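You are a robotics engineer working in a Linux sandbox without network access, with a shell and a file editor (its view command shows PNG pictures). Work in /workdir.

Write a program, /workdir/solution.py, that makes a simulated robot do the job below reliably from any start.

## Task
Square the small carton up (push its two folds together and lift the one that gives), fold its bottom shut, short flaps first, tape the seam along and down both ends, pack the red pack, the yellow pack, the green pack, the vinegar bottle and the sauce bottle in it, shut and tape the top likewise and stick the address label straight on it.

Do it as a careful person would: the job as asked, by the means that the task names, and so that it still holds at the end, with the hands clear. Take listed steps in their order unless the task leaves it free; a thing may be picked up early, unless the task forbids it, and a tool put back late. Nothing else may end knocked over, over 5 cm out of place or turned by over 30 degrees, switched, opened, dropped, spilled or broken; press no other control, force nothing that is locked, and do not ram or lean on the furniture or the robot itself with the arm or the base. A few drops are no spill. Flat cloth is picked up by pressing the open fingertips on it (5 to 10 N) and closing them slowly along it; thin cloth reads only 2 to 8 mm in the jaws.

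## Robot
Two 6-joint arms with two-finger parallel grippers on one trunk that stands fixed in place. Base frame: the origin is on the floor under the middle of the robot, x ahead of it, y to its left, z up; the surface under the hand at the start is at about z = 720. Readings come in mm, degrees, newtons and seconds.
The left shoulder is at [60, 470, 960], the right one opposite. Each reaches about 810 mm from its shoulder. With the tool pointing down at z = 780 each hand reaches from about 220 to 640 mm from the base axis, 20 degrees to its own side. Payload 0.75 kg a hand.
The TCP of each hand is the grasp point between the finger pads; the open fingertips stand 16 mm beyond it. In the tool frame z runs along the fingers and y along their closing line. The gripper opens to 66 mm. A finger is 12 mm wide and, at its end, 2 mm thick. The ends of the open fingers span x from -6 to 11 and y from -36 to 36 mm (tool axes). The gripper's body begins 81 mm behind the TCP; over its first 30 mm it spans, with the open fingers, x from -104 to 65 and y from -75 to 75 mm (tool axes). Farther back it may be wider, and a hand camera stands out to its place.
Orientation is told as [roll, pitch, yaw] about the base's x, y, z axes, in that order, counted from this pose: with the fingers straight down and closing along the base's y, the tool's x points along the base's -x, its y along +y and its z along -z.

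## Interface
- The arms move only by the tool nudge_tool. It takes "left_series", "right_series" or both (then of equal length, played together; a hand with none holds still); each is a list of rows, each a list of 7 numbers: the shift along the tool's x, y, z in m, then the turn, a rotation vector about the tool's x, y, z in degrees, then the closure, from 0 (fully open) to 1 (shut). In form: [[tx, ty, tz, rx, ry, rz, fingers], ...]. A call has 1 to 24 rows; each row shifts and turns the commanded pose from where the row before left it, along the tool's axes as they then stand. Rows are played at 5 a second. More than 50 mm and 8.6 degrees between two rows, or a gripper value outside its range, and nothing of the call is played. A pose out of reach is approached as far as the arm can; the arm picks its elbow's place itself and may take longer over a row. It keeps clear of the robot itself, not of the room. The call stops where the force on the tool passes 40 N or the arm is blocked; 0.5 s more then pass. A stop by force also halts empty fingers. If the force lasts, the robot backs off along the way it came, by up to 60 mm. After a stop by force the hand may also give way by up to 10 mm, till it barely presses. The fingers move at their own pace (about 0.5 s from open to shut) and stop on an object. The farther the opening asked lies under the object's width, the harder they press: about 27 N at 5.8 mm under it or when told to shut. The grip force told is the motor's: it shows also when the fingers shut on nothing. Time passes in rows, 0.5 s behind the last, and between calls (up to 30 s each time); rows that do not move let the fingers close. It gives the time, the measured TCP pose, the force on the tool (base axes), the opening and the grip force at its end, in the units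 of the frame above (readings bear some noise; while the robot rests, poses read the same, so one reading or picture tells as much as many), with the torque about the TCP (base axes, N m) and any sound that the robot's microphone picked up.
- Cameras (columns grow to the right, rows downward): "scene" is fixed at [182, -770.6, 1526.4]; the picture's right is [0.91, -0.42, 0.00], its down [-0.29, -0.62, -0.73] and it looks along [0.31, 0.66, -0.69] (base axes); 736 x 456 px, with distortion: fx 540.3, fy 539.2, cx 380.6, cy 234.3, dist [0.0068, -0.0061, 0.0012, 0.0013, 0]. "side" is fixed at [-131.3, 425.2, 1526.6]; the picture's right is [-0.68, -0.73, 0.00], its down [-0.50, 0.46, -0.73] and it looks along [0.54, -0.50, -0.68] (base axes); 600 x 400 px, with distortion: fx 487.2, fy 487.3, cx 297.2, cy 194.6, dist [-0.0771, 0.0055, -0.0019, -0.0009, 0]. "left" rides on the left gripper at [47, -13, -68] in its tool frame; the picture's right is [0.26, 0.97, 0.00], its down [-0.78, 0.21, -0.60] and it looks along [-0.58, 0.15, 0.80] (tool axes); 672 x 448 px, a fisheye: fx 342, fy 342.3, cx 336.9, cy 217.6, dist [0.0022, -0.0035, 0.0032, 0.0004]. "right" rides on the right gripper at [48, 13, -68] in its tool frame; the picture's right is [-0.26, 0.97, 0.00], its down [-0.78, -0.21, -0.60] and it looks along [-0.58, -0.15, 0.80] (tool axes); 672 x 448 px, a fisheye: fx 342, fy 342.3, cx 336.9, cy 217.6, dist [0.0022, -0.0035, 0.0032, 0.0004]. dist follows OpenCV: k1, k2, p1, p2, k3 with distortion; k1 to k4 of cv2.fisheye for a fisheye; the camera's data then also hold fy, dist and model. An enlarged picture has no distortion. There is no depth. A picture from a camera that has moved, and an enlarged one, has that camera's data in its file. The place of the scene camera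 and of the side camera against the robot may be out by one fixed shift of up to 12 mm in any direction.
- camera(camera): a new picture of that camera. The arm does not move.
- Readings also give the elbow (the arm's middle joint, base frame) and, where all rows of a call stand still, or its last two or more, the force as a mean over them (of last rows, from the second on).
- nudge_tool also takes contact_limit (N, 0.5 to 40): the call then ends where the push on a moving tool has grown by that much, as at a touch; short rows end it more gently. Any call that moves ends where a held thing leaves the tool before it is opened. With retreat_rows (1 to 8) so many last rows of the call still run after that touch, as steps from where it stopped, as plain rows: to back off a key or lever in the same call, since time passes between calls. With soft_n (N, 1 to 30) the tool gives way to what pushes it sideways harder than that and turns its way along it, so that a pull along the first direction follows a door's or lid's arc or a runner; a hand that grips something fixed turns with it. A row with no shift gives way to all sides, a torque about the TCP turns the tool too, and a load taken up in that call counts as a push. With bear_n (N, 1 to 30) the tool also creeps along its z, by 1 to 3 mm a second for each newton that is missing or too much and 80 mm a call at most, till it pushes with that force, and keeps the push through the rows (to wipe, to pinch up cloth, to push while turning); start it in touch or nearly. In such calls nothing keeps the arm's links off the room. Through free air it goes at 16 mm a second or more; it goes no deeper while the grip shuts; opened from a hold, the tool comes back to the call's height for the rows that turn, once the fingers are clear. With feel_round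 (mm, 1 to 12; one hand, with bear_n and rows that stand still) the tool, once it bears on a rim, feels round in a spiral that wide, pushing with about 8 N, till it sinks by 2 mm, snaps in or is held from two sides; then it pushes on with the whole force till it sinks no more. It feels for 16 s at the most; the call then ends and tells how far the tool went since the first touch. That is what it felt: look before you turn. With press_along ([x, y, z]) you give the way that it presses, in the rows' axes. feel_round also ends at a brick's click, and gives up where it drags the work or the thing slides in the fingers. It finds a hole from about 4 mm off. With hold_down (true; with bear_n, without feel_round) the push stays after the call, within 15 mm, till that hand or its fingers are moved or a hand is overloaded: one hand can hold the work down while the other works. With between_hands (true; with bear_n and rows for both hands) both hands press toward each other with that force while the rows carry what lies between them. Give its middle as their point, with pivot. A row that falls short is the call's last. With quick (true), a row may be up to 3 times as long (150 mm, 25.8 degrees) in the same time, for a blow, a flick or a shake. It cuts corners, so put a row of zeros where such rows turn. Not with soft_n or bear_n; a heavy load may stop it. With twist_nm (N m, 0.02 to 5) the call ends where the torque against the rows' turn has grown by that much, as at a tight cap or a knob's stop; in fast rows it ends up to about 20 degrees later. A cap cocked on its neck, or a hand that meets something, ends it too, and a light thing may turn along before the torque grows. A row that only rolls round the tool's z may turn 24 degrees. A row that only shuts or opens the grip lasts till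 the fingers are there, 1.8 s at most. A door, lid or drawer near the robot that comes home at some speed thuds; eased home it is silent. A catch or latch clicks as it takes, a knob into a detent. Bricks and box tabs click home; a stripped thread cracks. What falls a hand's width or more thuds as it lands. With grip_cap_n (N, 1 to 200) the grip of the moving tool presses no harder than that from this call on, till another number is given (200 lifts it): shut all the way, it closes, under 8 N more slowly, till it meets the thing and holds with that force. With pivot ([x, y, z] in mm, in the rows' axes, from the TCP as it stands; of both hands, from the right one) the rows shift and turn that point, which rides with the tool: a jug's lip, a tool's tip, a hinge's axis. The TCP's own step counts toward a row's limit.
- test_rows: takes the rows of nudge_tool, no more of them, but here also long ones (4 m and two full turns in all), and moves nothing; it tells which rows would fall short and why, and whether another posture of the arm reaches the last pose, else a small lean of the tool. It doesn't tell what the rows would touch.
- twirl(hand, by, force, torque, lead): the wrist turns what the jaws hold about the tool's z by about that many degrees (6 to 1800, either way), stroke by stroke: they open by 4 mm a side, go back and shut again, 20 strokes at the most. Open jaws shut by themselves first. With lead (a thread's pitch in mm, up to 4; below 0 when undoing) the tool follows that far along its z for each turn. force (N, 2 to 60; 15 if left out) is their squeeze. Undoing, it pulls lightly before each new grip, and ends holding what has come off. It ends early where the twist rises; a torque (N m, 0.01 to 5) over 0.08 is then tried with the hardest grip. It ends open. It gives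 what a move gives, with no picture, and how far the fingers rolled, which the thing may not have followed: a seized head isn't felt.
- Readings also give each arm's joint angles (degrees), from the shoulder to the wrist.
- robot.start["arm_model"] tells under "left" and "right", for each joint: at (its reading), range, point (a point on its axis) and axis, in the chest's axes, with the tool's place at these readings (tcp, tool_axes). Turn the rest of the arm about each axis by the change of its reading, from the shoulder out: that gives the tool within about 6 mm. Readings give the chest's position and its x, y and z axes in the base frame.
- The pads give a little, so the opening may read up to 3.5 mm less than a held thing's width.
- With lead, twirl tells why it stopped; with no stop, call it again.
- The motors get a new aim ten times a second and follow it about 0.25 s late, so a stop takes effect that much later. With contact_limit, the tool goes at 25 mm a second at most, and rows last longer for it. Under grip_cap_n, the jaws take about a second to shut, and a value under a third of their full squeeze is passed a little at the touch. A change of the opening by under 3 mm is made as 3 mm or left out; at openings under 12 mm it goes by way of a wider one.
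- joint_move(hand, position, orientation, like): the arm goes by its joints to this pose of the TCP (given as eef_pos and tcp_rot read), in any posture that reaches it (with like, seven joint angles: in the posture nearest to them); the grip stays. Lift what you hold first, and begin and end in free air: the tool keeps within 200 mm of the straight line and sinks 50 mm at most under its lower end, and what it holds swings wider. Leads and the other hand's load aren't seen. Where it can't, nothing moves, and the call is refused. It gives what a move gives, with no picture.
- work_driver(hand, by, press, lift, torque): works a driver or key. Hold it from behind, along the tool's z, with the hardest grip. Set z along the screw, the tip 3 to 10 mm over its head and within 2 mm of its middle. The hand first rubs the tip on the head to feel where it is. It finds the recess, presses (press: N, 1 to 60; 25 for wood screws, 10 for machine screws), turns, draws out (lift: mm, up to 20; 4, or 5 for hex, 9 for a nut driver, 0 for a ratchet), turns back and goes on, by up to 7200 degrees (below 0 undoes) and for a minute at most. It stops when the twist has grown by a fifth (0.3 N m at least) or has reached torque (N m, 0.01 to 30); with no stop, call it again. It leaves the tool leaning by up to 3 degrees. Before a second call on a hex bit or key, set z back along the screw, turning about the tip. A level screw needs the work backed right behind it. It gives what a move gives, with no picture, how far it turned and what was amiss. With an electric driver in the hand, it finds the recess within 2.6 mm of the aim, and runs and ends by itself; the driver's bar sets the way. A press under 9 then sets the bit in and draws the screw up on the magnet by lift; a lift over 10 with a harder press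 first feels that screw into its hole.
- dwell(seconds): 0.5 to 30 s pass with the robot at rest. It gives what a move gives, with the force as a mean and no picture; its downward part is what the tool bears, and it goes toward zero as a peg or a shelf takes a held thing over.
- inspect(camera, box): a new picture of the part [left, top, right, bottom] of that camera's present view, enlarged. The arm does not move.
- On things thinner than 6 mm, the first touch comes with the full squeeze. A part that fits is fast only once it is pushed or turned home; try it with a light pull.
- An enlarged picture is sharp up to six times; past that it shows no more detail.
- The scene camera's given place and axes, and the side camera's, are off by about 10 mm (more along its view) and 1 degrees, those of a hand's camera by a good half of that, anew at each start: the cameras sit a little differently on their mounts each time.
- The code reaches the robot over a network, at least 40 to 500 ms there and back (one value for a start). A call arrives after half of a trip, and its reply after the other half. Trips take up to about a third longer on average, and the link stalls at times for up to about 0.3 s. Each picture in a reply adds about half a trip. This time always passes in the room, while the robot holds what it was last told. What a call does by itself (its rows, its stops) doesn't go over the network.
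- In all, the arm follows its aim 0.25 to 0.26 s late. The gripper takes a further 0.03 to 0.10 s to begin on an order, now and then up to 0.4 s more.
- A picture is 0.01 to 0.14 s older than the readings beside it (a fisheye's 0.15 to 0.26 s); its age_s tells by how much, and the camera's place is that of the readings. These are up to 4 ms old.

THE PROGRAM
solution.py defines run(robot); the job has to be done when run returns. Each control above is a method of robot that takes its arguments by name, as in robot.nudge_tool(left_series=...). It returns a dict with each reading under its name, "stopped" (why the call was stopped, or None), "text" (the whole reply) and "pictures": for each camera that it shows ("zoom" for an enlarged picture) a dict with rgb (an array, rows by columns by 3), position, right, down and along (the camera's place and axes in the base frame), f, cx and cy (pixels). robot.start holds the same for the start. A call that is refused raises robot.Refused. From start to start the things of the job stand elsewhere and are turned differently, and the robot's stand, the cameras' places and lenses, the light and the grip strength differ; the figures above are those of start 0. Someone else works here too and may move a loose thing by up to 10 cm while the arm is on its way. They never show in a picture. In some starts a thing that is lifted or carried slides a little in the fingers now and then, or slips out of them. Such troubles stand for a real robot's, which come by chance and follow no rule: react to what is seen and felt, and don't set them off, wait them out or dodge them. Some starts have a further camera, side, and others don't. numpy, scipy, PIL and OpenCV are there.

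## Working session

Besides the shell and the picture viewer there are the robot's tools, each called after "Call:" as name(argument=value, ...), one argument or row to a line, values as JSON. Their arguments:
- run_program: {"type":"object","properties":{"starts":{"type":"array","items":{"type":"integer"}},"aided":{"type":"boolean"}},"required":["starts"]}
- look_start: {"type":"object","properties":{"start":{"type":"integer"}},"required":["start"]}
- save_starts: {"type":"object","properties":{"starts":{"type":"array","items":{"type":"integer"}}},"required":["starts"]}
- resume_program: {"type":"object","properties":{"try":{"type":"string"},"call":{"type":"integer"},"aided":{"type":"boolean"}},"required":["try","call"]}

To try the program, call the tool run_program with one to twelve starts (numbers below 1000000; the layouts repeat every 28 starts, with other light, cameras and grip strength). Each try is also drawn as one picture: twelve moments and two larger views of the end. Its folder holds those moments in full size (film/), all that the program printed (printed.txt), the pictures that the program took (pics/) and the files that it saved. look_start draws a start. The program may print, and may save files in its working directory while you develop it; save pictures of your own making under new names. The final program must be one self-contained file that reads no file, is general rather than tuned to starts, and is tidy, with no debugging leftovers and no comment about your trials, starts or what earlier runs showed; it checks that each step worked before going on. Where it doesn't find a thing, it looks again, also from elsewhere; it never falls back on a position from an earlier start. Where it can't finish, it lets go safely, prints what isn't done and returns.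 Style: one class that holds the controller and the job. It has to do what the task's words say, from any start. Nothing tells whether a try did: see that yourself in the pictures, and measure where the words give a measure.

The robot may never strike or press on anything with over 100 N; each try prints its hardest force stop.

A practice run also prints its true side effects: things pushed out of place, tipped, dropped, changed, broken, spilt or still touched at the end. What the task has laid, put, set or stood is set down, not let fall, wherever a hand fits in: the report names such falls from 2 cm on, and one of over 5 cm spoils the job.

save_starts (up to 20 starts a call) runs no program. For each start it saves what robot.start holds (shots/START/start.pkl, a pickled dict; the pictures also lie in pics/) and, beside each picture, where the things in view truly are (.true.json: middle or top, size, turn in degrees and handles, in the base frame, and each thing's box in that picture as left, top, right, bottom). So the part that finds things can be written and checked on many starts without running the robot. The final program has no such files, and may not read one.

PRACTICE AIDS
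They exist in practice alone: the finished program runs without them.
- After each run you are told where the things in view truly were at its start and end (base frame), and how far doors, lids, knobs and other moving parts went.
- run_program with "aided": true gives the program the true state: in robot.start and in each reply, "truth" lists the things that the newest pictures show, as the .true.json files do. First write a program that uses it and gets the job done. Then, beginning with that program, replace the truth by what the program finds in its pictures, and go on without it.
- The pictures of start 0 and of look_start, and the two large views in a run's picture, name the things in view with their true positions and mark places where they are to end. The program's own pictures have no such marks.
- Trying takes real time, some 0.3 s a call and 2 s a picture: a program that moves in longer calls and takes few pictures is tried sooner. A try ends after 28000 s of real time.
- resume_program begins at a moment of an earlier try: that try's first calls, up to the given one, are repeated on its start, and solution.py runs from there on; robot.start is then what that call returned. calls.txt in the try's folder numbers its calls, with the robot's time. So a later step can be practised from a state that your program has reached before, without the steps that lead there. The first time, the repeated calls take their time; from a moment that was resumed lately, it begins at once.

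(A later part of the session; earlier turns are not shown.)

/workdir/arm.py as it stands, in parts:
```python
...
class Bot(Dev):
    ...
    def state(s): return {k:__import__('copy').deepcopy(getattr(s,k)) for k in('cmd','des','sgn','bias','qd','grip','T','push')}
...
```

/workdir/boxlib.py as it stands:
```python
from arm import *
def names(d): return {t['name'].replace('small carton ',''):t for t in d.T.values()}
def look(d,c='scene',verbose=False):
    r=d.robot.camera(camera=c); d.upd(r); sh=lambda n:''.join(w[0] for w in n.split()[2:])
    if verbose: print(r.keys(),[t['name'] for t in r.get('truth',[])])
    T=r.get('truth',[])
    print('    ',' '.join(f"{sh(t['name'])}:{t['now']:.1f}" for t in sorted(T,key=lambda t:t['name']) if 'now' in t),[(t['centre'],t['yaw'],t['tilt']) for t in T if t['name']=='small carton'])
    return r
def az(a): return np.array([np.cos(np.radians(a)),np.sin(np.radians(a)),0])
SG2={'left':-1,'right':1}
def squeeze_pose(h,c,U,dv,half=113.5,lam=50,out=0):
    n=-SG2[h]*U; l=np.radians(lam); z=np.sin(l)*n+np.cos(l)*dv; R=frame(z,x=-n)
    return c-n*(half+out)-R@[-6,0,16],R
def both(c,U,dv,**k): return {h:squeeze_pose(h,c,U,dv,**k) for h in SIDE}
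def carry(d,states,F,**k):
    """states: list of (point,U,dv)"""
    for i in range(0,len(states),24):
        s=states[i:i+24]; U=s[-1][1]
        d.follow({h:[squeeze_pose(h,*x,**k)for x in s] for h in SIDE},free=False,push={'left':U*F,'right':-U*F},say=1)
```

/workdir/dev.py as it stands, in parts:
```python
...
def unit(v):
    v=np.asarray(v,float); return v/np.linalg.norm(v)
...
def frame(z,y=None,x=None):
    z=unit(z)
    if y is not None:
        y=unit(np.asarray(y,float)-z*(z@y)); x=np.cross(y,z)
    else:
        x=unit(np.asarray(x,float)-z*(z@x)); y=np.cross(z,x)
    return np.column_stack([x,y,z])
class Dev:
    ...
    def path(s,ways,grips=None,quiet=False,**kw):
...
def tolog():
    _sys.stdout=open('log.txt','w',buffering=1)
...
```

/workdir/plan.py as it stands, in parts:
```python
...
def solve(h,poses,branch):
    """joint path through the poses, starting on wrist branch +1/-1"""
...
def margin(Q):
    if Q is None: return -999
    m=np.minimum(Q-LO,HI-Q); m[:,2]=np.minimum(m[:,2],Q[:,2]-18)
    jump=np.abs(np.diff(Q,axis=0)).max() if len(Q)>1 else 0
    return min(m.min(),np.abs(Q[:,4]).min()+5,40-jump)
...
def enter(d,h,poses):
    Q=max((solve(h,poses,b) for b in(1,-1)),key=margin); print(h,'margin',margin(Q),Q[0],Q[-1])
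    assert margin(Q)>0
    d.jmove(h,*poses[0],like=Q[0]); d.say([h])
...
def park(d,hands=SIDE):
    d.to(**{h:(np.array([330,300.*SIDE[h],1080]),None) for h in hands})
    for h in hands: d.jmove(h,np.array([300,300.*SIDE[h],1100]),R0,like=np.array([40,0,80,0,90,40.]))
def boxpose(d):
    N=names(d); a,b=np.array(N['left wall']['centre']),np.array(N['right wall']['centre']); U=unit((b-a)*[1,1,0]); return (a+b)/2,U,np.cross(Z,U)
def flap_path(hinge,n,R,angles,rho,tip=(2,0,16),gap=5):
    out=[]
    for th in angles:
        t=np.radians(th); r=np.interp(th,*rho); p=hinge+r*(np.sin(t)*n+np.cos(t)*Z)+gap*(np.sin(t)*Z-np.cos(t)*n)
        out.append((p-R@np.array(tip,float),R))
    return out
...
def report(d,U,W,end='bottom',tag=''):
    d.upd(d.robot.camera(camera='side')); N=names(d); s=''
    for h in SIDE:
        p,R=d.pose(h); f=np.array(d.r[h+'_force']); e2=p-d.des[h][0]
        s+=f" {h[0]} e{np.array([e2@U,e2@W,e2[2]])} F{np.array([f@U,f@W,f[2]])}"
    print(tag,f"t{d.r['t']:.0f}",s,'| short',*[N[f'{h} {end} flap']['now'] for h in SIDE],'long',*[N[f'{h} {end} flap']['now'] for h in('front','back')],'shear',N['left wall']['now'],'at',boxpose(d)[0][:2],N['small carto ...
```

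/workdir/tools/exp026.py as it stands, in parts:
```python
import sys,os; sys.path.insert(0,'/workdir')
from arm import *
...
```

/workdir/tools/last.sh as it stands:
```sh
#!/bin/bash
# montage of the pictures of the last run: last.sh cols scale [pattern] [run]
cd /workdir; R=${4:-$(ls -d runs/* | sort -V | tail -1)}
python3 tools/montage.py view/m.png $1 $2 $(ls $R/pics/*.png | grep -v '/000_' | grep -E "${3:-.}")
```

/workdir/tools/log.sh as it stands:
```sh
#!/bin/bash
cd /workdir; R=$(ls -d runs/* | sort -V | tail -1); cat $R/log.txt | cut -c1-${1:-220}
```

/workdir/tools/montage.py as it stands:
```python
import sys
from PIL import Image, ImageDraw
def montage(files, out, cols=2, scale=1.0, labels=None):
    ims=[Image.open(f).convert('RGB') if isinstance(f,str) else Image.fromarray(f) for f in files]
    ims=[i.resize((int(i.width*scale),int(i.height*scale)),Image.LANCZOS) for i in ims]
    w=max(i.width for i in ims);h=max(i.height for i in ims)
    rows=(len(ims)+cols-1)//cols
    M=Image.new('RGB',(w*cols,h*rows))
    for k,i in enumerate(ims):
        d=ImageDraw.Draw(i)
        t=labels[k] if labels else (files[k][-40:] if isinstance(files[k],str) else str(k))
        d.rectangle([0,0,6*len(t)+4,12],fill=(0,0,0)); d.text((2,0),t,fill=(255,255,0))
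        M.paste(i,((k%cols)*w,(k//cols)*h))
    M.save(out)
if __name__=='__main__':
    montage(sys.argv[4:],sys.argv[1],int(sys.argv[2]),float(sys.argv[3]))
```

```bash
cd /workdir; grep -n -B2 -A1 dwell runs/042_start13/calls.txt | tail -5
cat > solution.py <<'E'
import sys,os; sys.path.insert(0,'/workdir')
from plan import *
def run(robot):
    tolog(); d=Bot(robot); look(d); look(d,'side')
    c,U,W=boxpose(d); print(c,U)
    n={'left':U,'right':-U}; R={}; tip={}
    for h in SIDE:
        z=unit(-Z+n[h]*np.tan(np.radians(22))+W*np.tan(np.radians(8)))
        R[h]=frame(z,y=n[h]); 
        if R[h][:,0]@W>0: R[h]=R[h]@Rz(180)
        tip[h]=(2,-18*np.sign(R[h][:,1]@n[h]),16)
    def P(angles): return {h:flap_path(c+U*110*SG2[h]+Z*64,n[h],R[h],angles,([0,90,135],[56,54,50]),tip=tip[h],gap=2) for h in SIDE}
    def go(a):
        d.to(**{h:v[0] for h,v in P([a]).items()},n=3,free=False,step=12)
    go(145); report(d,U,W)
    for t in (5,30,30,30):
        d.r=robot.dwell(seconds=t); report(d,U,W,tag=f'held {t}')
        go(110); go(68); report(d,U,W,tag='free'); d.r=robot.dwell(seconds=3); report(d,U,W,tag='free')
        go(110); go(150)
    d.r=robot.dwell(seconds=30); d.r=robot.dwell(seconds=30); d.r=robot.dwell(seconds=30)
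    for a in (120,100,90,85,80,75,70): go(a); report(d,U,W,tag=a)
E
```

```text
--
118-118 176.0 s camera
119-119 176.2 s camera
120:120 184.8 s dwell
121-121 184.9 s camera
```

Call:
resume_program(
  try="042_start13",
  call=118,
  aided=true,
)

```text
start 13: the program ran to its end; ended at 414 s after 57 calls; force stops 0; side effects: none; picture: runs/044_start13/film.png
truly, at the start (base frame, mm): small carton middle [396.0, 50.0, 722.0], turned -91.0 degrees; red pack middle [400.0, 326.0, 782.0], turned 91.0 degrees; small carton inside top [334.0, 52.0, 798.0], turned -91.0 degrees; yellow pack middle [325.0, 320.0, 782.0], turned 94.0 degrees; green pack middle [250.0, 314.0, 782.0], turned 97.0 degrees; vinegar bottle middle [363.0, 418.0, 772.0], turned 94.0 degrees; sauce bottle middle [273.0, 411.0, 772.0], turned 94.0 degrees; address label middle [442.0, -327.0, 795.0], turned -86.0 degrees; small carton front bottom flap middle [289.0, 53.0, 722.0], turned to 0.0 degrees (shut 90.0, open 0.0); small carton left bottom flap middle [294.0, 88.0, 728.0], turned to 0.0 degrees (shut 90.0, open 0.0); small carton back bottom flap middle [286.0, -97.0, 731.0], turned to 0.0 degrees (shut 90.0, open 0.0); small carton left wall middle [396.0, 85.0, 728.0], turned to 2.0 degrees (shut 90.0, open 0.0); small carton back wall middle [392.0, -100.0, 731.0], turned to 178.0 degrees (shut 90.0, open 0.0); small carton right bottom flap middle [289.0, -132.0, 724.0], turned to -0.0 degrees (shut 90.0, open 0.0); sampler tray middle [322.0, 360.0, 727.0], turned 94.0 degrees; small carton right wall middle [391.0, -135.0, 724.0], turned to 2.0 degrees (shut 90.0, open 0.0)
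truly, at the end (base frame, mm): small carton middle [308.0, -107.0, 864.0], turned -49.0 degrees; red pack middle [400.0, 326.0, 782.0], turned 91.0 degrees; small carton inside top [366.0, -57.0, 926.0], turned -49.0 degrees; yellow pack middle [325.0, 320.0, 782.0], turned 94.0 degrees; green pack middle [250.0, 314.0, 782.0], turned 97.0 degrees; vinegar bottle middle [363.0, 418.0, 772.0], turned 94.0 degrees; sauce bottle middle [273.0, 411.0, 772.0], turned 94.0 degrees; address label middle [442.0, -327.0, 795.0], turned -86.0 degrees; small carton right bottom flap middle [417.0, -114.0, 932.0], turned to 85.0 degrees (shut 90.0, open 0.0); small carton left bottom flap middle [318.0, -3.0, 935.0], turned to 80.0 degrees (shut 90.0, open 0.0); small carton back bottom flap middle [428.0, -10.0, 970.0], turned to -1.2 degrees (shut 90.0, open 0.0); small carton front bottom flap middle [307.0, -107.0, 970.0], turned to -1.2 degrees (shut 90.0, open 0.0); small carton right wall middle [441.0, -144.0, 864.0], turned to 87.8 degrees (shut 90.0, open 0.0); small carton left wall middle [295.0, 26.0, 864.0], turned to 87.8 degrees (shut 90.0, open 0.0); small carton back wall middle [428.0, -11.0, 864.0], turned to 92.2 degrees (shut 90.0, open 0.0); small carton right top flap middle [440.0, -144.0, 762.0], turned to -0.0 degrees (shut 90.0, open 0.0)
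truly, parts that move: small carton front bottom flap turns from 90 (shut) to 0 (open) degrees: 0 at the start, -3.8 to 0.9 on the way, -1.2 at the end; small carton left bottom flap turns from 90 (shut) to 0 (open) degrees: 0 at the start, 0 to 134 on the way, 80 at the end; small carton back bottom flap turns from 90 (shut) to 0 (open) degrees: 0 at the start, -4.2 to 0 on the way, -1.2 at the end; small carton left wall turns from 90 (shut) to 0 (open) degrees: 2 at the start, 2 to 88.1 on the way, 87.8 at the end; small carton back wall turns from 90 (shut) to 0 (open) degrees: 178 at the start, 91.9 to 178 on the way, 92.2 at the end; small carton right bottom flap turns from 90 (shut) to 0 (open) degrees: -0 at the start, -0 to 137.9 on the way, 85 at the end; small carton right wall turns from 90 (shut) to 0 (open) degrees: 2 at the start, 2 to 88.1 on the way, 87.8 at the end; small carton front top flap turns from 90 (shut) to 0 (open) degrees: 0.8 at the start, 0.8 to 0.8 on the way, 0.8 at the end
```

```bash
cd /workdir; tools/log.sh 200 | tail -22
```

```text
     bbf:-1.5 bw:91.9 fbf:-2.2 lbf:133.9 ltf:-0.0 lw:88.1 rbf:135.1 rtf:-0.0 rw:88.1 [([303.0, -100.0, 864.0], -48.0, 90)]
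[362.5 -50.5 864. ] [ 0.7 -0.7  0. ]
 t178  l e[ 2.7  2.3 12.9] F[16.  -1.9  3.5] r e[-9.7  3.4  8.2] F[-6.  -6.3 10.2] | short 133.6 135.3 long -2.2 -1.5 shear 88.1 at [365.  -48.5] -48.0 90
held 5 t183  l e[ 2.3  2.5 13.2] F[11.8 -1.6  2.2] r e[-9.7  3.7  8.2] F[-5.7 -3.8 11.5] | short 133.6 135.3 long -2.2 -1.5 shear 88.1 at [365.  -48.5] -48.0 90
free t186  l e[-3.2 -3.8  7.1] F[ 0.6 -0.1 -2.9] r e[ 9.3  0.5 -6.2] F[ 0.2  0.8 -2.4] | short 79.7 81.4 long -1.4 -1.4 shear 87.4 at [367. -56.] -48.0 90
free t190  l e[-3.  -3.7  9.1] F[ 1.4 -0.1 -2.7] r e[ 9.6  0.8 -4.5] F[-1.   1.7 -1.3] | short 79.7 81.3 long -1.4 -1.4 shear 87.4 at [367. -56.] -48.0 90
held 30 t223  l e[ 5.3  0.5 22.4] F[11.3 -0.3  2.3] r e[-8.7  3.4  8.5] F[-5.9  0.3 16.7] | short 132.8 136.7 long -1.4 -1.4 shear 87.3 at [368.  -54.5] -48.0 90
free t226  l e[-3.1 -5.2  6. ] F[ 0.8  0.1 -2.1] r e[ 8.1  0.9 -8.6] F[-0.1  2.2 -2.2] | short 79.8 83.8 long -1.4 -1.4 shear 87.4 at [368.  -59.5] -48.0 90
free t230  l e[-2.5 -5.1  8. ] F[ 2.1 -0.3 -1.3] r e[ 8.4  1.3 -6.9] F[-0.2  2.3 -1.6] | short 79.8 82.7 long -1.4 -1.4 shear 87.4 at [368.  -59.5] -48.0 90
held 30 t263  l e[ 6.8  1.  24. ] F[15.  -1.6  4.5] r e[-6.7  3.8  7.5] F[-5.3  1.5 16.2] | short 132.1 137.4 long -1.3 -1.3 shear 87.6 at [369.5 -57. ] -49.0 90
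free t266  l e[-3.3 -3.2  6.2] F[ 0.  -0.4 -2.1] r e[ 9.6 -0.1 -5.9] F[-0.2  0.2 -1.9] | short 79.8 83.3 long -1.3 -1.3 shear 87.5 at [368.5 -59.5] -49.0 90
free t270  l e[-3.  -3.5  8.2] F[ 1.4  0.5 -2.8] r e[ 9.7  0.5 -4. ] F[ 0.1  1.1 -2.6] | short 79.8 83.2 long -1.3 -1.3 shear 87.5 at [368.5 -59.5] -49.0 90
held 30 t303  l e[ 4.8  1.5 24.6] F[13.6 -0.4  3.5] r e[-7.9  4.1  7.7] F[-5.4  0.9 15.1] | short 132.8 136.9 long -1.3 -1.3 shear 86.9 at [369.5 -56. ] -49.0 90
free t306  l e[-3.1 -4.9  6. ] F[ 1.  -0.6 -2.7] r e[ 9.2 -0.4 -6. ] F[ 0.2  1.1 -3.7] | short 79.9 83.3 long -1.3 -1.3 shear 87.4 at [369.5 -60.5] -49.0 90
free t310  l e[-2.7 -5.   8. ] F[ 0.7 -0.7 -2.2] r e[ 9.2  0.2 -3.8] F[-0.8  0.9 -2.6] | short 79.9 83.2 long -1.3 -1.3 shear 87.4 at [369.5 -60.5] -49.0 90
120 t405  l e[-2.6 -4.  12.5] F[-5.1  2.4  1.5] r e[ 5.2 -1.1 -4.6] F[-1.2  0.9 -2.1] | short 114.9 127.5 long -1.2 -1.2 shear 87.9 at [367.5 -58. ] -49.0 90
100 t407  l e[-4.1 -5.5  9.3] F[-4.6  1.7 -0.5] r e[ 8.9 -0.1 -5.7] F[ 0.1  0.6 -1.6] | short 92.5 112.1 long -1.2 -1.2 shear 87.8 at [368. -59.] -49.0 90
90 t408  l e[-3.6 -5.9 11.4] F[-4.8  1.2 -1.5] r e[ 8.5 -0.7 -5.5] F[ 0.2  1.1 -2.2] | short 80.0 102.5 long -1.2 -1.2 shear 87.8 at [368. -59.] -49.0 90
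85 t409  l e[-3.9 -6.   8.2] F[ 0.8 -1.2 -3.2] r e[ 8.3 -1.3 -6.5] F[-0.7  0.1 -2.1] | short 80.0 98.8 long -1.2 -1.2 shear 87.8 at [368. -59.] -49.0 90
80 t411  l e[-3.2 -5.7  7.7] F[ 2.  -1.  -1.9] r e[ 9.1 -0.3 -5.3] F[-1.4  0.3 -0.8] | short 80.0 92.7 long -1.2 -1.2 shear 87.8 at [368. -59.] -49.0 90
75 t412  l e[-3.5 -4.9  6.3] F[ 0.9  0.4 -2.9] r e[11.2  0.3 -6.9] F[ 0.1  2.3 -1.5] | short 80.0 89.2 long -1.2 -1.2 shear 87.8 at [368. -59.] -49.0 90
70 t413  l e[-3.2 -4.2  7.1] F[ 0.9 -0.2 -3.5] r e[12.6  0.5 -7.9] F[-0.1  1.3 -2.5] | short 80.0 85.1 long -1.2 -1.2 shear 87.8 at [368. -59.] -49.0 90
```

```bash
cd /workdir
cat > solution.py <<'E'
import sys,os; sys.path.insert(0,'/workdir')
from plan import *
def straddle(h,c,U,n,psi,g,al=27,u=66,w=30,z=-8):
    s=SG2[h]; zz=-s*U*np.cos(np.radians(al))-Z*np.sin(np.radians(al)); up=unit(Z-zz*zz[2])
    yo=-n*np.cos(np.radians(psi))+up*np.sin(np.radians(psi)); R=frame(zz,y=yo)
    if R[:,0]@(up+n)>0: R=R@Rz(180)
    return c+s*U*u-n*(75-w)+Z*(68+z)-R@[8,0,16]+yo*(g/2+1),R
def run(robot):
    tolog(); d=Bot(robot,pickle.load(open('/workdir/st042.pkl','rb'))[0]); look(d); look(d,'side')
    c,U,W=boxpose(d); print(c,U); n=-W
    S=[(10,50),(20,50),(30,50),(38,48),(46,45),(54,42),(62,38),(70,34),(76,30)]
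    for h in SIDE: enter(d,h,[straddle(h,c,U,n,10,50,z=z) for z in (110,70,30)]+[straddle(h,c,U,n,*s) for s in S])
    d.by(left=Z*0,right=Z*0,n=3,grips={h:1-50/66 for h in SIDE})
    d.to(**{h:straddle(h,c,U,n,10,50,z=15) for h in SIDE}); report(d,U,W); d.cam('scene')
    for s in S:
        d.to(**{h:straddle(h,c,U,n,*s) for h in SIDE},n=4,free=False,grips={h:1-s[1]/66 for h in SIDE},push={h:-Z*9+n*3 for h in SIDE}); report(d,U,W,tag=s)
    d.cam('scene')
    d.r=robot.dwell(seconds=6); report(d,U,W)
    d.by(**{h:-d.des[h][1][:,2]*90 for h in SIDE},step=12,free=False,push={h:Z*0 for h in SIDE}); report(d,U,W); d.by(left=Z*80,right=Z*80); park(d); report(d,U,W); d.cam('scene')
    pickle.dump((d.state(),),open('/workdir/st045.pkl','wb'))
E
```

```text
(no output)
```

Call:
resume_program(
  try="042_start13",
  call=134,
  aided=true,
)

```text
start 13: the program crashed; ended at 197 s after 2 calls; force stops 0; side effects: none; picture: runs/045_start13/film.png
truly, at the start (base frame, mm): small carton middle [396.0, 50.0, 722.0], turned -91.0 degrees; red pack middle [400.0, 326.0, 782.0], turned 91.0 degrees; small carton inside top [334.0, 52.0, 798.0], turned -91.0 degrees; yellow pack middle [325.0, 320.0, 782.0], turned 94.0 degrees; green pack middle [250.0, 314.0, 782.0], turned 97.0 degrees; vinegar bottle middle [363.0, 418.0, 772.0], turned 94.0 degrees; sauce bottle middle [273.0, 411.0, 772.0], turned 94.0 degrees; address label middle [442.0, -327.0, 795.0], turned -86.0 degrees; small carton front bottom flap middle [289.0, 53.0, 722.0], turned to 0.0 degrees (shut 90.0, open 0.0); small carton left bottom flap middle [294.0, 88.0, 728.0], turned to 0.0 degrees (shut 90.0, open 0.0); small carton back bottom flap middle [286.0, -97.0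, 731.0], turned to 0.0 degrees (shut 90.0, open 0.0); small carton left wall middle [396.0, 85.0, 728.0], turned to 2.0 degrees (shut 90.0, open 0.0); small carton back wall middle [392.0, -100.0, 731.0], turned to 178.0 degrees (shut 90.0, open 0.0); small carton right bottom flap middle [289.0, -132.0, 724.0], turned to -0.0 degrees (shut 90.0, open 0.0); sampler tray middle [322.0, 360.0, 727.0], turned 94.0 degrees; small carton right wall middle [391.0, -135.0, 724.0], turned to 2.0 degrees (shut 90.0, open 0.0)
truly, at the end (base frame, mm): small carton middle [303.0, -100.0, 864.0], turned -48.0 degrees; red pack middle [400.0, 326.0, 782.0], turned 91.0 degrees; small carton inside top [360.0, -49.0, 926.0], turned -48.0 degrees; yellow pack middle [325.0, 320.0, 782.0], turned 94.0 degrees; green pack middle [250.0, 314.0, 782.0], turned 97.0 degrees; vinegar bottle middle [363.0, 418.0, 772.0], turned 94.0 degrees; sauce bottle middle [273.0, 411.0, 772.0], turned 94.0 degrees; address label middle [442.0, -327.0, 795.0], turned -86.0 degrees; small carton front bottom flap middle [302.0, -101.0, 970.0], turned to -1.5 degrees (shut 90.0, open 0.0); small carton right bottom flap middle [412.0, -106.0, 934.0], turned to 81.3 degrees (shut 90.0, open 0.0); small carton right wall middle [436.0, -135.0, 864.0], turned to 88.2 degrees (shut 90.0, open 0.0); small carton left bottom flap middle [312.0, 4.0, 935.0], turned to 80.2 degrees (shut 90.0, open 0.0); small carton back bottom flap middle [422.0, -1.0, 970.0], turned to -1.4 degrees (shut 90.0, open 0.0); small carton left wall middle [288.0, 33.0, 864.0], turned to 88.2 degrees (shut 90.0, open 0.0); label feeder middle [468.0, -325.0, 757.0], turned -86.0 degrees; sampler tray middle [322.0, 360.0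, 727.0], turned 94.0 degrees
truly, parts that move: small carton front bottom flap turns from 90 (shut) to 0 (open) degrees: 0 at the start, -1.5 to 0 on the way, -1.5 at the end; small carton left bottom flap turns from 90 (shut) to 0 (open) degrees: 0 at the start, 0 to 80.2 on the way, 80.2 at the end; small carton back bottom flap turns from 90 (shut) to 0 (open) degrees: 0 at the start, -1.4 to 0 on the way, -1.4 at the end; small carton left wall turns from 90 (shut) to 0 (open) degrees: 2 at the start, 2 to 88.2 on the way, 88.2 at the end; small carton back wall turns from 90 (shut) to 0 (open) degrees: 178 at the start, 178 to 178 on the way, 178 at the end; small carton right bottom flap turns from 90 (shut) to 0 (open) degrees: -0 at the start, -0 to 81.3 on the way, 81.3 at the end; small carton right wall turns from 90 (shut) to 0 (open) degrees: 2 at the start, 2 to 88.2 on the way, 88.2 at the end
Traceback (most recent call last):
  File "solution.py", line 12, in run
    for h in SIDE: enter(d,h,[straddle(h,c,U,n,10,50,z=z) for z in (110,70,30)]+[straddle(h,c,U,n,*s) for s in S])
                   ~~~~~^^^^^^^^^^^^^^^^^^^^^^^^^^^^^^^^^^^^^^^^^^^^^^^^^^^^^^^^^^^^^^^^^^^^^^^^^^^^^^^^^^^^^^^^^^
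  File "/workdir/plan.py", line 33, in enter
    assert margin(Q)>0
           ^^^^^^^^^^^
AssertionError
```

```bash
cd /workdir; tools/log.sh 200 | tail -22; tools/last.sh 3 0.7 scene
```

```text
     bbf:-1.4 fbf:-1.5 lbf:80.2 lw:88.2 rbf:81.3 rw:88.2 [([303.0, -100.0, 864.0], -48.0, 90)]
     bbf:-1.4 fbf:-1.5 lbf:80.2 lw:88.2 rbf:81.3 rw:88.2 [([303.0, -100.0, 864.0], -48.0, 90)]
[362. -51. 864.] [ 0.7 -0.8  0. ]
left margin -12.03863658844972 [ 56.8   0.4 110.8 -50.6   9.4  44. ] [  61.3   13.1  118.9 -141.5   18.3   72.7]
```

```bash
cd /workdir; cat > /tmp/s3.py <<'E'
import sys; sys.path.insert(0,'/workdir')
from solution import *
S=[(10,50),(20,50),(30,50),(38,48),(46,45),(54,42),(62,38),(70,34),(76,30)]
def best(h,P): return max(margin(solve(h,P,b)) for b in (1,-1))
for zc in (864,790):
 for c in ((362,-51),(380,0),(380,-150)):
  for yaw in (-48,-65,-90):
    U=az(yaw); W=np.cross(Z,U); s=f'{zc} {c} {yaw}'
    for nm,n in(('far',-W),('near',W)):
        s+=' | '+nm
        for al in (20,30,40,50):
            s+=f' {al}:'+','.join(f"{max(-9,best(h,[straddle(h,np.array([*c,zc]),U,n,10,50,z=z,al=al) for z in (90,60,30)]+[straddle(h,np.array([*c,zc]),U,n,*k,al=al) for k in S])):.0f}" for h in SIDE)
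    print(s)
E
python3 /tmp/s3.py
```

```text
864 (362, -51) -48 | far 20:18,-9 30:1,-9 40:14,-9 50:28,-9 | near 20:29,25 30:25,29 40:27,29 50:31,29
864 (362, -51) -65 | far 20:25,18 30:18,18 40:19,18 50:31,15 | near 20:15,29 30:-9,29 40:12,29 50:28,29
864 (362, -51) -90 | far 20:30,30 30:30,30 40:31,31 50:31,31 | near 20:29,29 30:28,28 40:29,29 50:29,29
864 (380, 0) -48 | far 20:16,-9 30:-9,-9 40:9,-9 50:25,-9 | near 20:28,26 30:22,29 40:21,29 50:31,29
864 (380, 0) -65 | far 20:29,18 30:23,17 40:23,9 50:31,-9 | near 20:17,29 30:-9,29 40:10,29 50:25,29
864 (380, 0) -90 | far 20:30,30 30:30,30 40:31,31 50:30,30 | near 20:29,29 30:29,29 40:29,29 50:29,29
864 (380, -150) -48 | far 20:19,-9 30:13,-8 40:24,-8 50:30,-7 | near 20:29,16 30:29,20 40:31,24 50:21,28
864 (380, -150) -65 | far 20:17,8 30:12,10 40:24,12 50:31,12 | near 20:10,29 30:-9,29 40:22,29 50:31,29
864 (380, -150) -90 | far 20:25,30 30:25,30 40:16,30 50:-9,31 | near 20:29,29 30:28,29 40:29,29 50:29,29
790 (362, -51) -48 | far 20:29,-0 30:15,2 40:-4,3 50:17,2 | near 20:30,25 30:28,29 40:23,29 50:27,29
790 (362, -51) -65 | far 20:30,19 30:22,23 40:15,26 50:21,26 | near 20:29,29 30:12,29 40:-9,29 50:16,29
790 (362, -51) -90 | far 20:29,30 30:30,30 40:31,30 50:31,31 | near 20:29,29 30:29,29 40:27,27 50:29,28
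790 (380, 0) -48 | far 20:30,-9 30:14,-9 40:2,-9 50:12,-9 | near 20:30,18 30:26,23 40:19,26 50:21,29
790 (380, 0) -65 | far 20:30,11 30:27,14 40:21,17 50:22,17 | near 20:30,29 30:14,29 40:-9,29 50:12,29
790 (380, 0) -90 | far 20:30,30 30:30,30 40:30,30 50:31,31 | near 20:29,29 30:29,29 40:28,28 50:29,29
790 (380, -150) -48 | far 20:25,-4 30:17,-1 40:17,2 50:29,6 | near 20:26,22 30:27,27 40:27,29 50:24,29
790 (380, -150) -65 | far 20:22,13 30:16,16 40:15,20 50:29,22 | near 20:20,29 30:-9,29 40:12,29 50:29,29
790 (380, -150) -90 | far 20:18,30 30:19,30 40:18,30 50:11,30 | near 20:29,29 30:28,29 40:28,29 50:29,29
```

```bash
cd /workdir; sed -i 's/print(c,U); n=-W/print(c,U); n=W/' solution.py
```

```text
(no output)
```

Call:
resume_program(
  try="042_start13",
  call=134,
  aided=true,
)

```text
start 13: the program ran to its end; ended at 241 s after 37 calls; force stops 0; side effects: none; picture: runs/046_start13/film.png
truly, at the start (base frame, mm): small carton middle [396.0, 50.0, 722.0], turned -91.0 degrees; red pack middle [400.0, 326.0, 782.0], turned 91.0 degrees; small carton inside top [334.0, 52.0, 798.0], turned -91.0 degrees; yellow pack middle [325.0, 320.0, 782.0], turned 94.0 degrees; green pack middle [250.0, 314.0, 782.0], turned 97.0 degrees; vinegar bottle middle [363.0, 418.0, 772.0], turned 94.0 degrees; sauce bottle middle [273.0, 411.0, 772.0], turned 94.0 degrees; address label middle [442.0, -327.0, 795.0], turned -86.0 degrees; small carton front bottom flap middle [289.0, 53.0, 722.0], turned to 0.0 degrees (shut 90.0, open 0.0); small carton left bottom flap middle [294.0, 88.0, 728.0], turned to 0.0 degrees (shut 90.0, open 0.0); small carton back bottom flap middle [286.0, -97.0, 731.0], turned to 0.0 degrees (shut 90.0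, open 0.0); small carton left wall middle [396.0, 85.0, 728.0], turned to 2.0 degrees (shut 90.0, open 0.0); small carton back wall middle [392.0, -100.0, 731.0], turned to 178.0 degrees (shut 90.0, open 0.0); small carton right bottom flap middle [289.0, -132.0, 724.0], turned to -0.0 degrees (shut 90.0, open 0.0); sampler tray middle [322.0, 360.0, 727.0], turned 94.0 degrees; small carton right wall middle [391.0, -135.0, 724.0], turned to 2.0 degrees (shut 90.0, open 0.0)
truly, at the end (base frame, mm): small carton middle [247.0, -81.0, 864.0], turned -50.0 degrees; red pack middle [400.0, 326.0, 782.0], turned 91.0 degrees; small carton inside top [307.0, -33.0, 926.0], turned -50.0 degrees; yellow pack middle [325.0, 320.0, 782.0], turned 94.0 degrees; green pack middle [250.0, 314.0, 782.0], turned 97.0 degrees; vinegar bottle middle [363.0, 418.0, 772.0], turned 94.0 degrees; sauce bottle middle [273.0, 411.0, 772.0], turned 94.0 degrees; address label middle [442.0, -327.0, 795.0], turned -86.0 degrees; small carton front bottom flap middle [253.0, -76.0, 969.0], turned to 11.8 degrees (shut 90.0, open 0.0); small carton right bottom flap middle [356.0, -91.0, 934.0], turned to 80.9 degrees (shut 90.0, open 0.0); small carton right wall middle [379.0, -120.0, 864.0], turned to 88.3 degrees (shut 90.0, open 0.0); small carton back bottom flap middle [369.0, 14.0, 970.0], turned to -1.1 degrees (shut 90.0, open 0.0); small carton left bottom flap middle [260.0, 22.0, 932.0], turned to 84.4 degrees (shut 90.0, open 0.0); small carton left wall middle [237.0, 52.0, 864.0], turned to 88.3 degrees (shut 90.0, open 0.0); small carton back wall middle [369.0, 13.0, 864.0], turned to 91.7 degrees (shut 90.0, open 0.0); sampler tray middle [322.0, 360.0, 727.0], turned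 94.0 degrees
truly, parts that move: small carton front bottom flap turns from 90 (shut) to 0 (open) degrees: 0 at the start, -1.5 to 29.5 on the way, 11.8 at the end; small carton left bottom flap turns from 90 (shut) to 0 (open) degrees: 0 at the start, 0 to 105.5 on the way, 84.4 at the end; small carton back bottom flap turns from 90 (shut) to 0 (open) degrees: 0 at the start, -1.4 to 0 on the way, -1.1 at the end; small carton left wall turns from 90 (shut) to 0 (open) degrees: 2 at the start, 2 to 88.8 on the way, 88.3 at the end; small carton back wall turns from 90 (shut) to 0 (open) degrees: 178 at the start, 91.2 to 178 on the way, 91.7 at the end; small carton right bottom flap turns from 90 (shut) to 0 (open) degrees: -0 at the start, -0 to 106.8 on the way, 80.9 at the end; small carton right wall turns from 90 (shut) to 0 (open) degrees: 2 at the start, 2 to 88.8 on the way, 88.3 at the end; small carton front top flap turns from 90 (shut) to 0 (open) degrees: 0.4 at the start, -4.1 to 0.4 on the way, -1.5 at the end
```

```bash
cd /workdir; tools/log.sh 200 | tail -22; tools/last.sh 3 0.7 scene
```

```text
     bbf:-1.4 fbf:-1.5 lbf:80.2 lw:88.2 rbf:81.3 rw:88.2 [([303.0, -100.0, 864.0], -48.0, 90)]
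[362. -51. 864.] [ 0.7 -0.8  0. ]
left margin 23.876402900552392 [ 77.6   8.3 100.6 112.3 -27.8 -90.8] [ 73.7  17.1 112.7  66.1 -24.4  23.9]
t200 l p[ 261.6  -42.7 1070.3] e[ 0.9 -1.9 10. ] er[-1.4 -0.2 -0.3] F[ 1.1 -1.4  1.9] w35.6 g0 q[ 77   8 100 112 -27 -91]
right margin 26.77921169452253 [ 23.8  21.1  82.   59.4  99.2 -99.8] [ 25.   33.7  83.9  58.8  90.7 -45.7]
t203 r p[ 357.3 -151.5 1062. ] e[-2.1  1.3  1.7] er[-0.4 -0.3  0.2] F[-3.8 -1.5 -0.8] w36.0 g0 q[ 24  21  82  59  99 -99]
 t205  l e[-0.9 -1.1 -1.6] F[ 0.8 -0.4  1.1] r e[-0.6 -0.7 -2.1] F[0.3 0.9 2.3] | short 80.2 83.8 long -1.5 -1.4 shear 88.2 at [362. -51.] -48.0 90
(10, 50) t207  l e[ 2.8  9.1 -7.8] F[-0.3 -0.4  8.4] r e[0.9 2.6 0.1] F[-0.5 -1.8 14.2] | short 105.5 106.8 long -1.5 -1.4 shear 88.2 at [364. -49.] -48.0 90
(20, 50) t208  l e[ 4.5 13.7 -4.3] F[ 3.2 -0.7  2.7] r e[-0.5  5.8  1.9] F[-1.8 -2.2 11.9] | short 101.9 103.9 long -1.5 -1.4 shear 88.2 at [365. -48.] -48.0 90
(30, 50) t210  l e[ 5.1 13.1 -1.7] F[-0.   0.7  3.5] r e[-2.2  5.7  4.6] F[-1.6 -3.3 13.5] | short 99.1 100.6 long 2.0 -1.4 shear 88.2 at [363.5 -49.5] -48.0 90
(38, 48) t212  l e[ 5.1 10.9  0. ] F[ 7.4 -2.2  4.8] r e[-3.6  5.6  7.1] F[-2.3 -1.8 14.4] | short 97.0 98.7 long 8.6 -1.4 shear 88.2 at [362. -51.] -48.0 90
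(46, 45) t213  l e[3.4 9.1 1.8] F[ 8.1 -2.   6.6] r e[-4.2  5.3  7. ] F[-1.4 -2.1 13.7] | short 95.7 98.1 long 14.7 -1.4 shear 88.5 at [362.5 -50. ] -49.0 90
(54, 42) t215  l e[ 4.  11.6  3.8] F[ 3.7 -0.8  9.9] r e[-6.6  6.2  8.9] F[-2.8 -2.4 16.8] | short 94.2 96.4 long 17.3 -1.3 shear 87.4 at [369.5 -43.5] -47.0 90
(62, 38) t217  l e[3.7 8.5 5. ] F[ 4.9 -1.2  9.1] r e[-7.7  5.3 10.1] F[-1.7 -2.  17.1] | short 93.4 95.6 long 22.5 -1.3 shear 88.1 at [370.5 -42.5] -48.0 90
(70, 34) t219  l e[3.6 8.6 5.6] F[ 2.2 -1.6 10.5] r e[-8.9  3.7 10.4] F[-1.3 -2.5 17.3] | short 93.2 95.1 long 27.5 -1.3 shear 88.8 at [374.  -39.5] -49.0 90
t221 l p[289.6 -22.8 953.7] e[0. 0. 0.] er[0. 0. 0.] F[-1.   2.5  2.8] w29.4 g7 q[ 73  16 112  66 -24  17]
t221 r p[ 373.2 -124.4  959.2] e[0. 0. 0.] er[0. 0. 0.] F[-2.2 -4.2  0.3] w27.1 g21 q[ 26  33  83  60  92 -56]
   STOP stopped in row 4 (right hand): the held thing left the tool; the commanded pose is now the measured one
(76, 30) t221  l e[0. 0. 0.] F[-2.5  0.9  2.8] r e[0. 0. 0.] F[ 1.7 -4.4  0.3] | short 92.3 94.0 long 27.8 -1.2 shear 88.0 at [375.  -38.5] -48.0 90
 t228  l e[-0.1 -1.   0.9] F[-1.6 -0.9  1.5] r e[-0.   0.4  0.5] F[ 0.4 -2.9  2. ] | short 91.8 94.0 long 26.1 -1.2 shear 87.7 at [375.5 -38.5] -48.0 90
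 t231  l e[0.7 1.3 8.1] F[ 4.3 -2.3 -0.7] r e[0.6 2.9 9. ] F[-3.4 -5.2 -1. ] | short 87.4 81.1 long 11.9 -1.2 shear 87.7 at [324.5 -11.5] -48.0 102
 t240  l e[-0.  -1.8 -1.5] F[-3.5 -1.3 -2.4] r e[-1.4  2.5  0.9] F[0.2 4.3 1.6] | short 84.4 80.9 long 11.8 -1.1 shear 88.3 at [308. -34.] -50.0 90
```

```bash
cd /workdir; cat > /tmp/s4.py <<'E'
import sys; sys.path.insert(0,'/workdir')
from solution import *
# finger hull test: flap angle pushed by outer finger, blocked by inner finger
def inside(P,sgn,g):
    s=16-P[:,2]; y=P[:,1]*sgn-g/2
    return (s>=0)&(s<=91)&(P[:,0]>=-6-.27*s)&(P[:,0]<=11+.27*s)&(y>=0)&(y<=2+.4*s)
uu,rr=np.meshgrid(np.arange(0,107.1,1.5),np.arange(0,75.1,1.5)); uu=uu.ravel(); rr=rr.ravel()
def scan(psi,g,**k):
    c=np.zeros(3); U=az(-90); n=np.cross(Z,U); p,R=straddle('right',c,U,n,psi,g,**k)
    so=np.sign(R[:,1]@(-n*np.cos(np.radians(psi))+Z*np.sin(np.radians(psi))))
    o=[];i=[]
    for th in range(-15,91):
        t=np.radians(th); dv=np.sin(t)*n+np.cos(t)*Z; nv=np.sin(t)*Z-np.cos(t)*n
        P=np.vstack([-75*n+68*Z+uu[:,None]*U+rr[:,None]*dv+k_*nv for k_ in(-1.6,1.6)]); P=(P-p)@R
        if inside(P,so,g).any(): o.append(th)
        if inside(P,-so,g).any(): i.append(th)
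    return (max(o)+1 if o else None, min(i)-1 if i else None)
for al in (25,40):
  for u in (66,80):
    print(al,u)
    for psi,g,w in ((0,66,45),(15,66,48),(30,66,52),(45,66,56),(60,62,60),(75,54,64),(90,46,68),(90,40,72),(100,40,66)):
        print('   ',psi,g,w,scan(psi,g,al=al,u=u,w=w,z=-4),end='')
    print()
E
python3 /tmp/s4.py
```

```text
25 66
    0 66 45 (None, 41)    15 66 48 (-5, 48)    30 66 52 (8, 56)    45 66 56 (23, 64)    60 62 60 (40, 70)    75 54 64 (53, 74)    90 46 68 (None, 71)    90 40 72 (None, 73)    100 40 66 (None, 68)
25 80
    0 66 45 (None, 49)    15 66 48 (-8, 55)    30 66 52 (8, 62)    45 66 56 (23, 68)    60 62 60 (40, 75)    75 54 64 (53, 79)    90 46 68 (None, 79)    90 40 72 (None, 79)    100 40 66 (None, 76)
40 66
    0 66 45 (None, 34)    15 66 48 (-5, 42)    30 66 52 (8, 49)    45 66 56 (27, 55)    60 62 60 (45, 60)    75 54 64 (59, 60)    90 46 68 (66, 57)    90 40 72 (70, 58)    100 40 66 (None, 52)
40 80
    0 66 45 (None, 36)    15 66 48 (-5, 44)    30 66 52 (8, 54)    45 66 56 (27, 61)    60 62 60 (45, 67)    75 54 64 (59, 71)    90 46 68 (66, 69)    90 40 72 (70, 70)    100 40 66 (None, 66)
```

```bash
cd /workdir; sed -i '/^for al in/,$d' /tmp/s4.py; cat >> /tmp/s4.py <<'E'
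for al,u,z in ((25,80,-4),(25,80,2),(30,75,-4)):
  for w in (42,50,58):
    print(al,u,z,w,end=':')
    for psi,g in ((0,66),(20,66),(40,64),(55,58),(70,50),(80,44),(90,38)):
        print('  ',psi,scan(psi,g,al=al,u=u,w=w,z=z),end='')
    print()
E
python3 /tmp/s4.py
python3 - <<'E'
s=open('/workdir/solution.py').read()
s=s.replace("al=27,u=66,w=30,z=-8","al=25,u=78,w=50,z=-6").replace("S=[(10,50),(20,50),(30,50),(38,48),(46,45),(54,42),(62,38),(70,34),(76,30)]","S=[(5,66),(15,66),(25,66),(35,66),(45,62),(55,58),(65,53),(75,47),(85,41)]").replace("10,50,z","5,66,z").replace("1-50/66","0")
s=s.replace("-Z*9+n*3","-Z*7+n*2")
open('/workdir/solution.py','w').write(s)
E
```

```text
25 80 -4 42:   0 (None, 47)   20 (-9, 53)   40 (9, 61)   55 (25, 67)   70 (42, 72)   80 (53, 73)   90 (62, 70)
25 80 -4 50:   0 (None, 52)   20 (-1, 58)   40 (15, 64)   55 (32, 69)   70 (48, 74)   80 (57, 77)   90 (65, 74)
25 80 -4 58:   0 (-11, 56)   20 (6, 61)   40 (24, 68)   55 (39, 72)   70 (52, 76)   80 (60, 79)   90 (67, 76)
25 80 2 42:   0 (None, 42)   20 (-8, 49)   40 (8, 56)   55 (22, 62)   70 (39, 67)   80 (49, 64)   90 (58, 61)
25 80 2 50:   0 (None, 47)   20 (-1, 53)   40 (14, 60)   55 (29, 65)   70 (44, 70)   80 (53, 69)   90 (61, 66)
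25 80 2 58:   0 (-10, 52)   20 (6, 58)   40 (21, 65)   55 (36, 68)   70 (49, 72)   80 (56, 72)   90 (61, 69)
30 75 -4 42:   0 (None, 40)   20 (-6, 47)   40 (9, 55)   55 (26, 61)   70 (44, 67)   80 (54, 64)   90 (64, 59)
30 75 -4 50:   0 (None, 45)   20 (0, 51)   40 (15, 59)   55 (33, 64)   70 (49, 69)   80 (58, 69)   90 (67, 65)
30 75 -4 58:   0 (-9, 49)   20 (6, 58)   40 (25, 64)   55 (40, 68)   70 (54, 72)   80 (62, 72)   90 (68, 69)
```

Call:
resume_program(
  try="042_start13",
  call=134,
  aided=true,
)

```text
start 13: the program ran to its end; ended at 239 s after 37 calls; force stops 0; side effects: none; picture: runs/047_start13/film.png
truly, at the start (base frame, mm): small carton middle [396.0, 50.0, 722.0], turned -91.0 degrees; red pack middle [400.0, 326.0, 782.0], turned 91.0 degrees; small carton inside top [334.0, 52.0, 798.0], turned -91.0 degrees; yellow pack middle [325.0, 320.0, 782.0], turned 94.0 degrees; green pack middle [250.0, 314.0, 782.0], turned 97.0 degrees; vinegar bottle middle [363.0, 418.0, 772.0], turned 94.0 degrees; sauce bottle middle [273.0, 411.0, 772.0], turned 94.0 degrees; address label middle [442.0, -327.0, 795.0], turned -86.0 degrees; small carton front bottom flap middle [289.0, 53.0, 722.0], turned to 0.0 degrees (shut 90.0, open 0.0); small carton left bottom flap middle [294.0, 88.0, 728.0], turned to 0.0 degrees (shut 90.0, open 0.0); small carton back bottom flap middle [286.0, -97.0, 731.0], turned to 0.0 degrees (shut 90.0, open 0.0); small carton left wall middle [396.0, 85.0, 728.0], turned to 2.0 degrees (shut 90.0, open 0.0); small carton back wall middle [392.0, -100.0, 731.0], turned to 178.0 degrees (shut 90.0, open 0.0); small carton right bottom flap middle [289.0, -132.0, 724.0], turned to -0.0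 degrees (shut 90.0, open 0.0); sampler tray middle [322.0, 360.0, 727.0], turned 94.0 degrees; small carton right wall middle [391.0, -135.0, 724.0], turned to 2.0 degrees (shut 90.0, open 0.0)
truly, at the end (base frame, mm): small carton middle [351.0, -154.0, 864.0], turned -42.0 degrees; red pack middle [400.0, 326.0, 782.0], turned 91.0 degrees; small carton inside top [402.0, -98.0, 926.0], turned -42.0 degrees; yellow pack middle [325.0, 320.0, 782.0], turned 94.0 degrees; green pack middle [250.0, 314.0, 782.0], turned 97.0 degrees; vinegar bottle middle [363.0, 418.0, 772.0], turned 94.0 degrees; sauce bottle middle [273.0, 411.0, 772.0], turned 94.0 degrees; address label middle [442.0, -327.0, 795.0], turned -86.0 degrees; small carton front bottom flap middle [363.0, -141.0, 966.0], turned to 27.8 degrees (shut 90.0, open 0.0); small carton right bottom flap middle [455.0, -146.0, 930.0], turned to 86.9 degrees (shut 90.0, open 0.0); small carton left bottom flap middle [347.0, -46.0, 934.0], turned to 81.3 degrees (shut 90.0, open 0.0); small carton right wall middle [484.0, -171.0, 864.0], turned to 91.4 degrees (shut 90.0, open 0.0); small carton back bottom flap middle [452.0, -37.0, 970.0], turned to -1.2 degrees (shut 90.0, open 0.0); small carton left wall middle [318.0, -21.0, 864.0], turned to 91.4 degrees (shut 90.0, open 0.0); small carton front top flap middle [351.0, -154.0, 758.0], turned to -0.1 degrees (shut 90.0, open 0.0); small carton back wall middle [451.0, -38.0, 864.0], turned to 88.6 degrees (shut 90.0, open 0.0)
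truly, parts that move: small carton front bottom flap turns from 90 (shut) to 0 (open) degrees: 0 at the start, -1.5 to 57.9 on the way, 27.8 at the end; small carton left bottom flap turns from 90 (shut) to 0 (open) degrees: 0 at the start, 0 to 106 on the way, 81.3 at the end; small carton back bottom flap turns from 90 (shut) to 0 (open) degrees: 0 at the start, -1.4 to 0 on the way, -1.2 at the end; small carton left wall turns from 90 (shut) to 0 (open) degrees: 2 at the start, 2 to 91.6 on the way, 91.4 at the end; small carton back wall turns from 90 (shut) to 0 (open) degrees: 178 at the start, 88.4 to 178 on the way, 88.6 at the end; small carton right bottom flap turns from 90 (shut) to 0 (open) degrees: -0 at the start, -0 to 107 on the way, 86.9 at the end; small carton right wall turns from 90 (shut) to 0 (open) degrees: 2 at the start, 2 to 91.6 on the way, 91.4 at the end; small carton left top flap turns from 90 (shut) to 0 (open) degrees: -0 at the start, -0 to -0 on the way, -0 at the end
```

```bash
cd /workdir; tools/log.sh 200 | tail -18; tools/last.sh 3 0.7 scene
```

```text
[362. -51. 864.] [ 0.7 -0.8  0. ]
left margin 23.447796419185067 [ 77.3   5.4 106.1 103.2 -26.5 -86.6] [ 71.3  13.9 117.8  55.5 -25.1  42.3]
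t200 l p[ 261.1  -25.7 1068. ] e[ 0.8 -2.2  9.3] er[-1.2 -0.5 -0.1] F[ 1.3 -1.5  2.1] w35.6 g0 q[ 77   5 105 102 -26 -86]
right margin 24.624128445714746 [  22.3   24.5   78.1   60.9  101.4 -104.8] [ 24.2  38.3  75.5  60.3  94.2 -33.8]
t203 r p[ 374.3 -154.5 1060.8] e[-2.1  0.9  2.1] er[-0.4 -0.2  0.3] F[-4.3 -1.9 -1.4] w36.0 g0 q[  23   24   78   61  102 -104]
 t205  l e[-0.5 -0.7 -1.1] F[0.8 0.1 1.1] r e[-1.3 -0.9 -2. ] F[0.3 0.4 2. ] | short 80.2 82.0 long -1.5 -1.4 shear 88.2 at [362. -51.] -48.0 90
(5, 66) t207  l e[ 0.9  4.7 -6. ] F[-0.9  0.1  7.7] r e[0.1 1.6 0.1] F[-1.3 -0.  11. ] | short 106.0 107.0 long -1.5 -1.4 shear 88.2 at [364. -49.] -48.0 90
(15, 66) t208  l e[ 2.7  7.5 -2.6] F[ 1.7 -0.7  2.3] r e[-1.6  4.   2.8] F[-1.3 -1.3  5.5] | short 101.7 103.4 long -1.5 -1.4 shear 88.2 at [364.5 -49. ] -48.0 90
(25, 66) t210  l e[ 2.7  7.7 -0.7] F[ 1.  -0.5  2.4] r e[-3.1  3.9  5.5] F[-1.9 -2.7  5.2] | short 98.5 100.1 long -0.7 -1.4 shear 88.2 at [363. -50.] -48.0 90
(35, 66) t212  l e[3.3 7.8 0.6] F[ 1.9 -0.2  3.3] r e[-4.   4.2  6.4] F[-3.3 -3.8 10.1] | short 96.2 97.9 long 6.9 -1.4 shear 88.2 at [362.5 -50.5] -48.0 90
(45, 62) t213  l e[3.2 6.  2.9] F[ 6.5 -2.5  6.5] r e[-4.6  3.4  7.1] F[-1.  -2.3 11.5] | short 94.1 96.5 long 15.5 -1.4 shear 88.1 at [363.  -49.5] -48.0 90
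(55, 58) t215  l e[3.3 8.4 4.8] F[2.6 0.4 8.3] r e[-6.   4.3  9. ] F[-2.1 -4.3 14.8] | short 92.4 94.8 long 27.2 -1.4 shear 88.3 at [365.5 -47.5] -49.0 90
(65, 53) t217  l e[3.  8.2 5.7] F[ 5.8 -1.9  6.7] r e[-7.3  4.5 10.2] F[-1.  -5.  15.9] | short 91.6 93.6 long 36.0 -1.3 shear 88.4 at [367.5 -45.5] -49.0 90
(75, 47) t218  l e[2.9 7.5 6.3] F[ 0.6 -0.5  9. ] r e[-9.5  2.8 10.6] F[-1.3 -4.2 15.5] | short 91.6 93.1 long 46.6 -1.3 shear 88.5 at [367.5 -46. ] -49.0 90
(85, 41) t220  l e[2.5 8.3 6.1] F[ 3.1 -0.9  9.3] r e[-10.8   2.7  10.6] F[-2.3 -2.3 15.3] | short 92.2 93.4 long 57.7 -1.3 shear 89.2 at [366.5 -47. ] -50.0 90
 t227  l e[1.8 8.3 6.1] F[ 5.6 -1.3  7.7] r e[-11.    3.1  10.6] F[-1.8 -1.4 15.3] | short 92.1 93.4 long 57.9 -1.3 shear 89.2 at [366.5 -46.5] -50.0 90
 t230  l e[-0.8 -0.   0.3] F[ 4.4 -1.2 -0.8] r e[1.2 0.1 1. ] F[-3.1 -5.4  0.3] | short 81.9 87.5 long 31.1 -1.2 shear 91.6 at [404.5 -88.5] -39.0 90
 t239  l e[-1.8 -0.5  0.6] F[-2.5 -0.3 -1.6] r e[-0.3  2.   0.5] F[0.5 3.9 1.7] | short 81.3 86.9 long 27.8 -1.2 shear 91.4 at [401. -96.] -42.0 90
```

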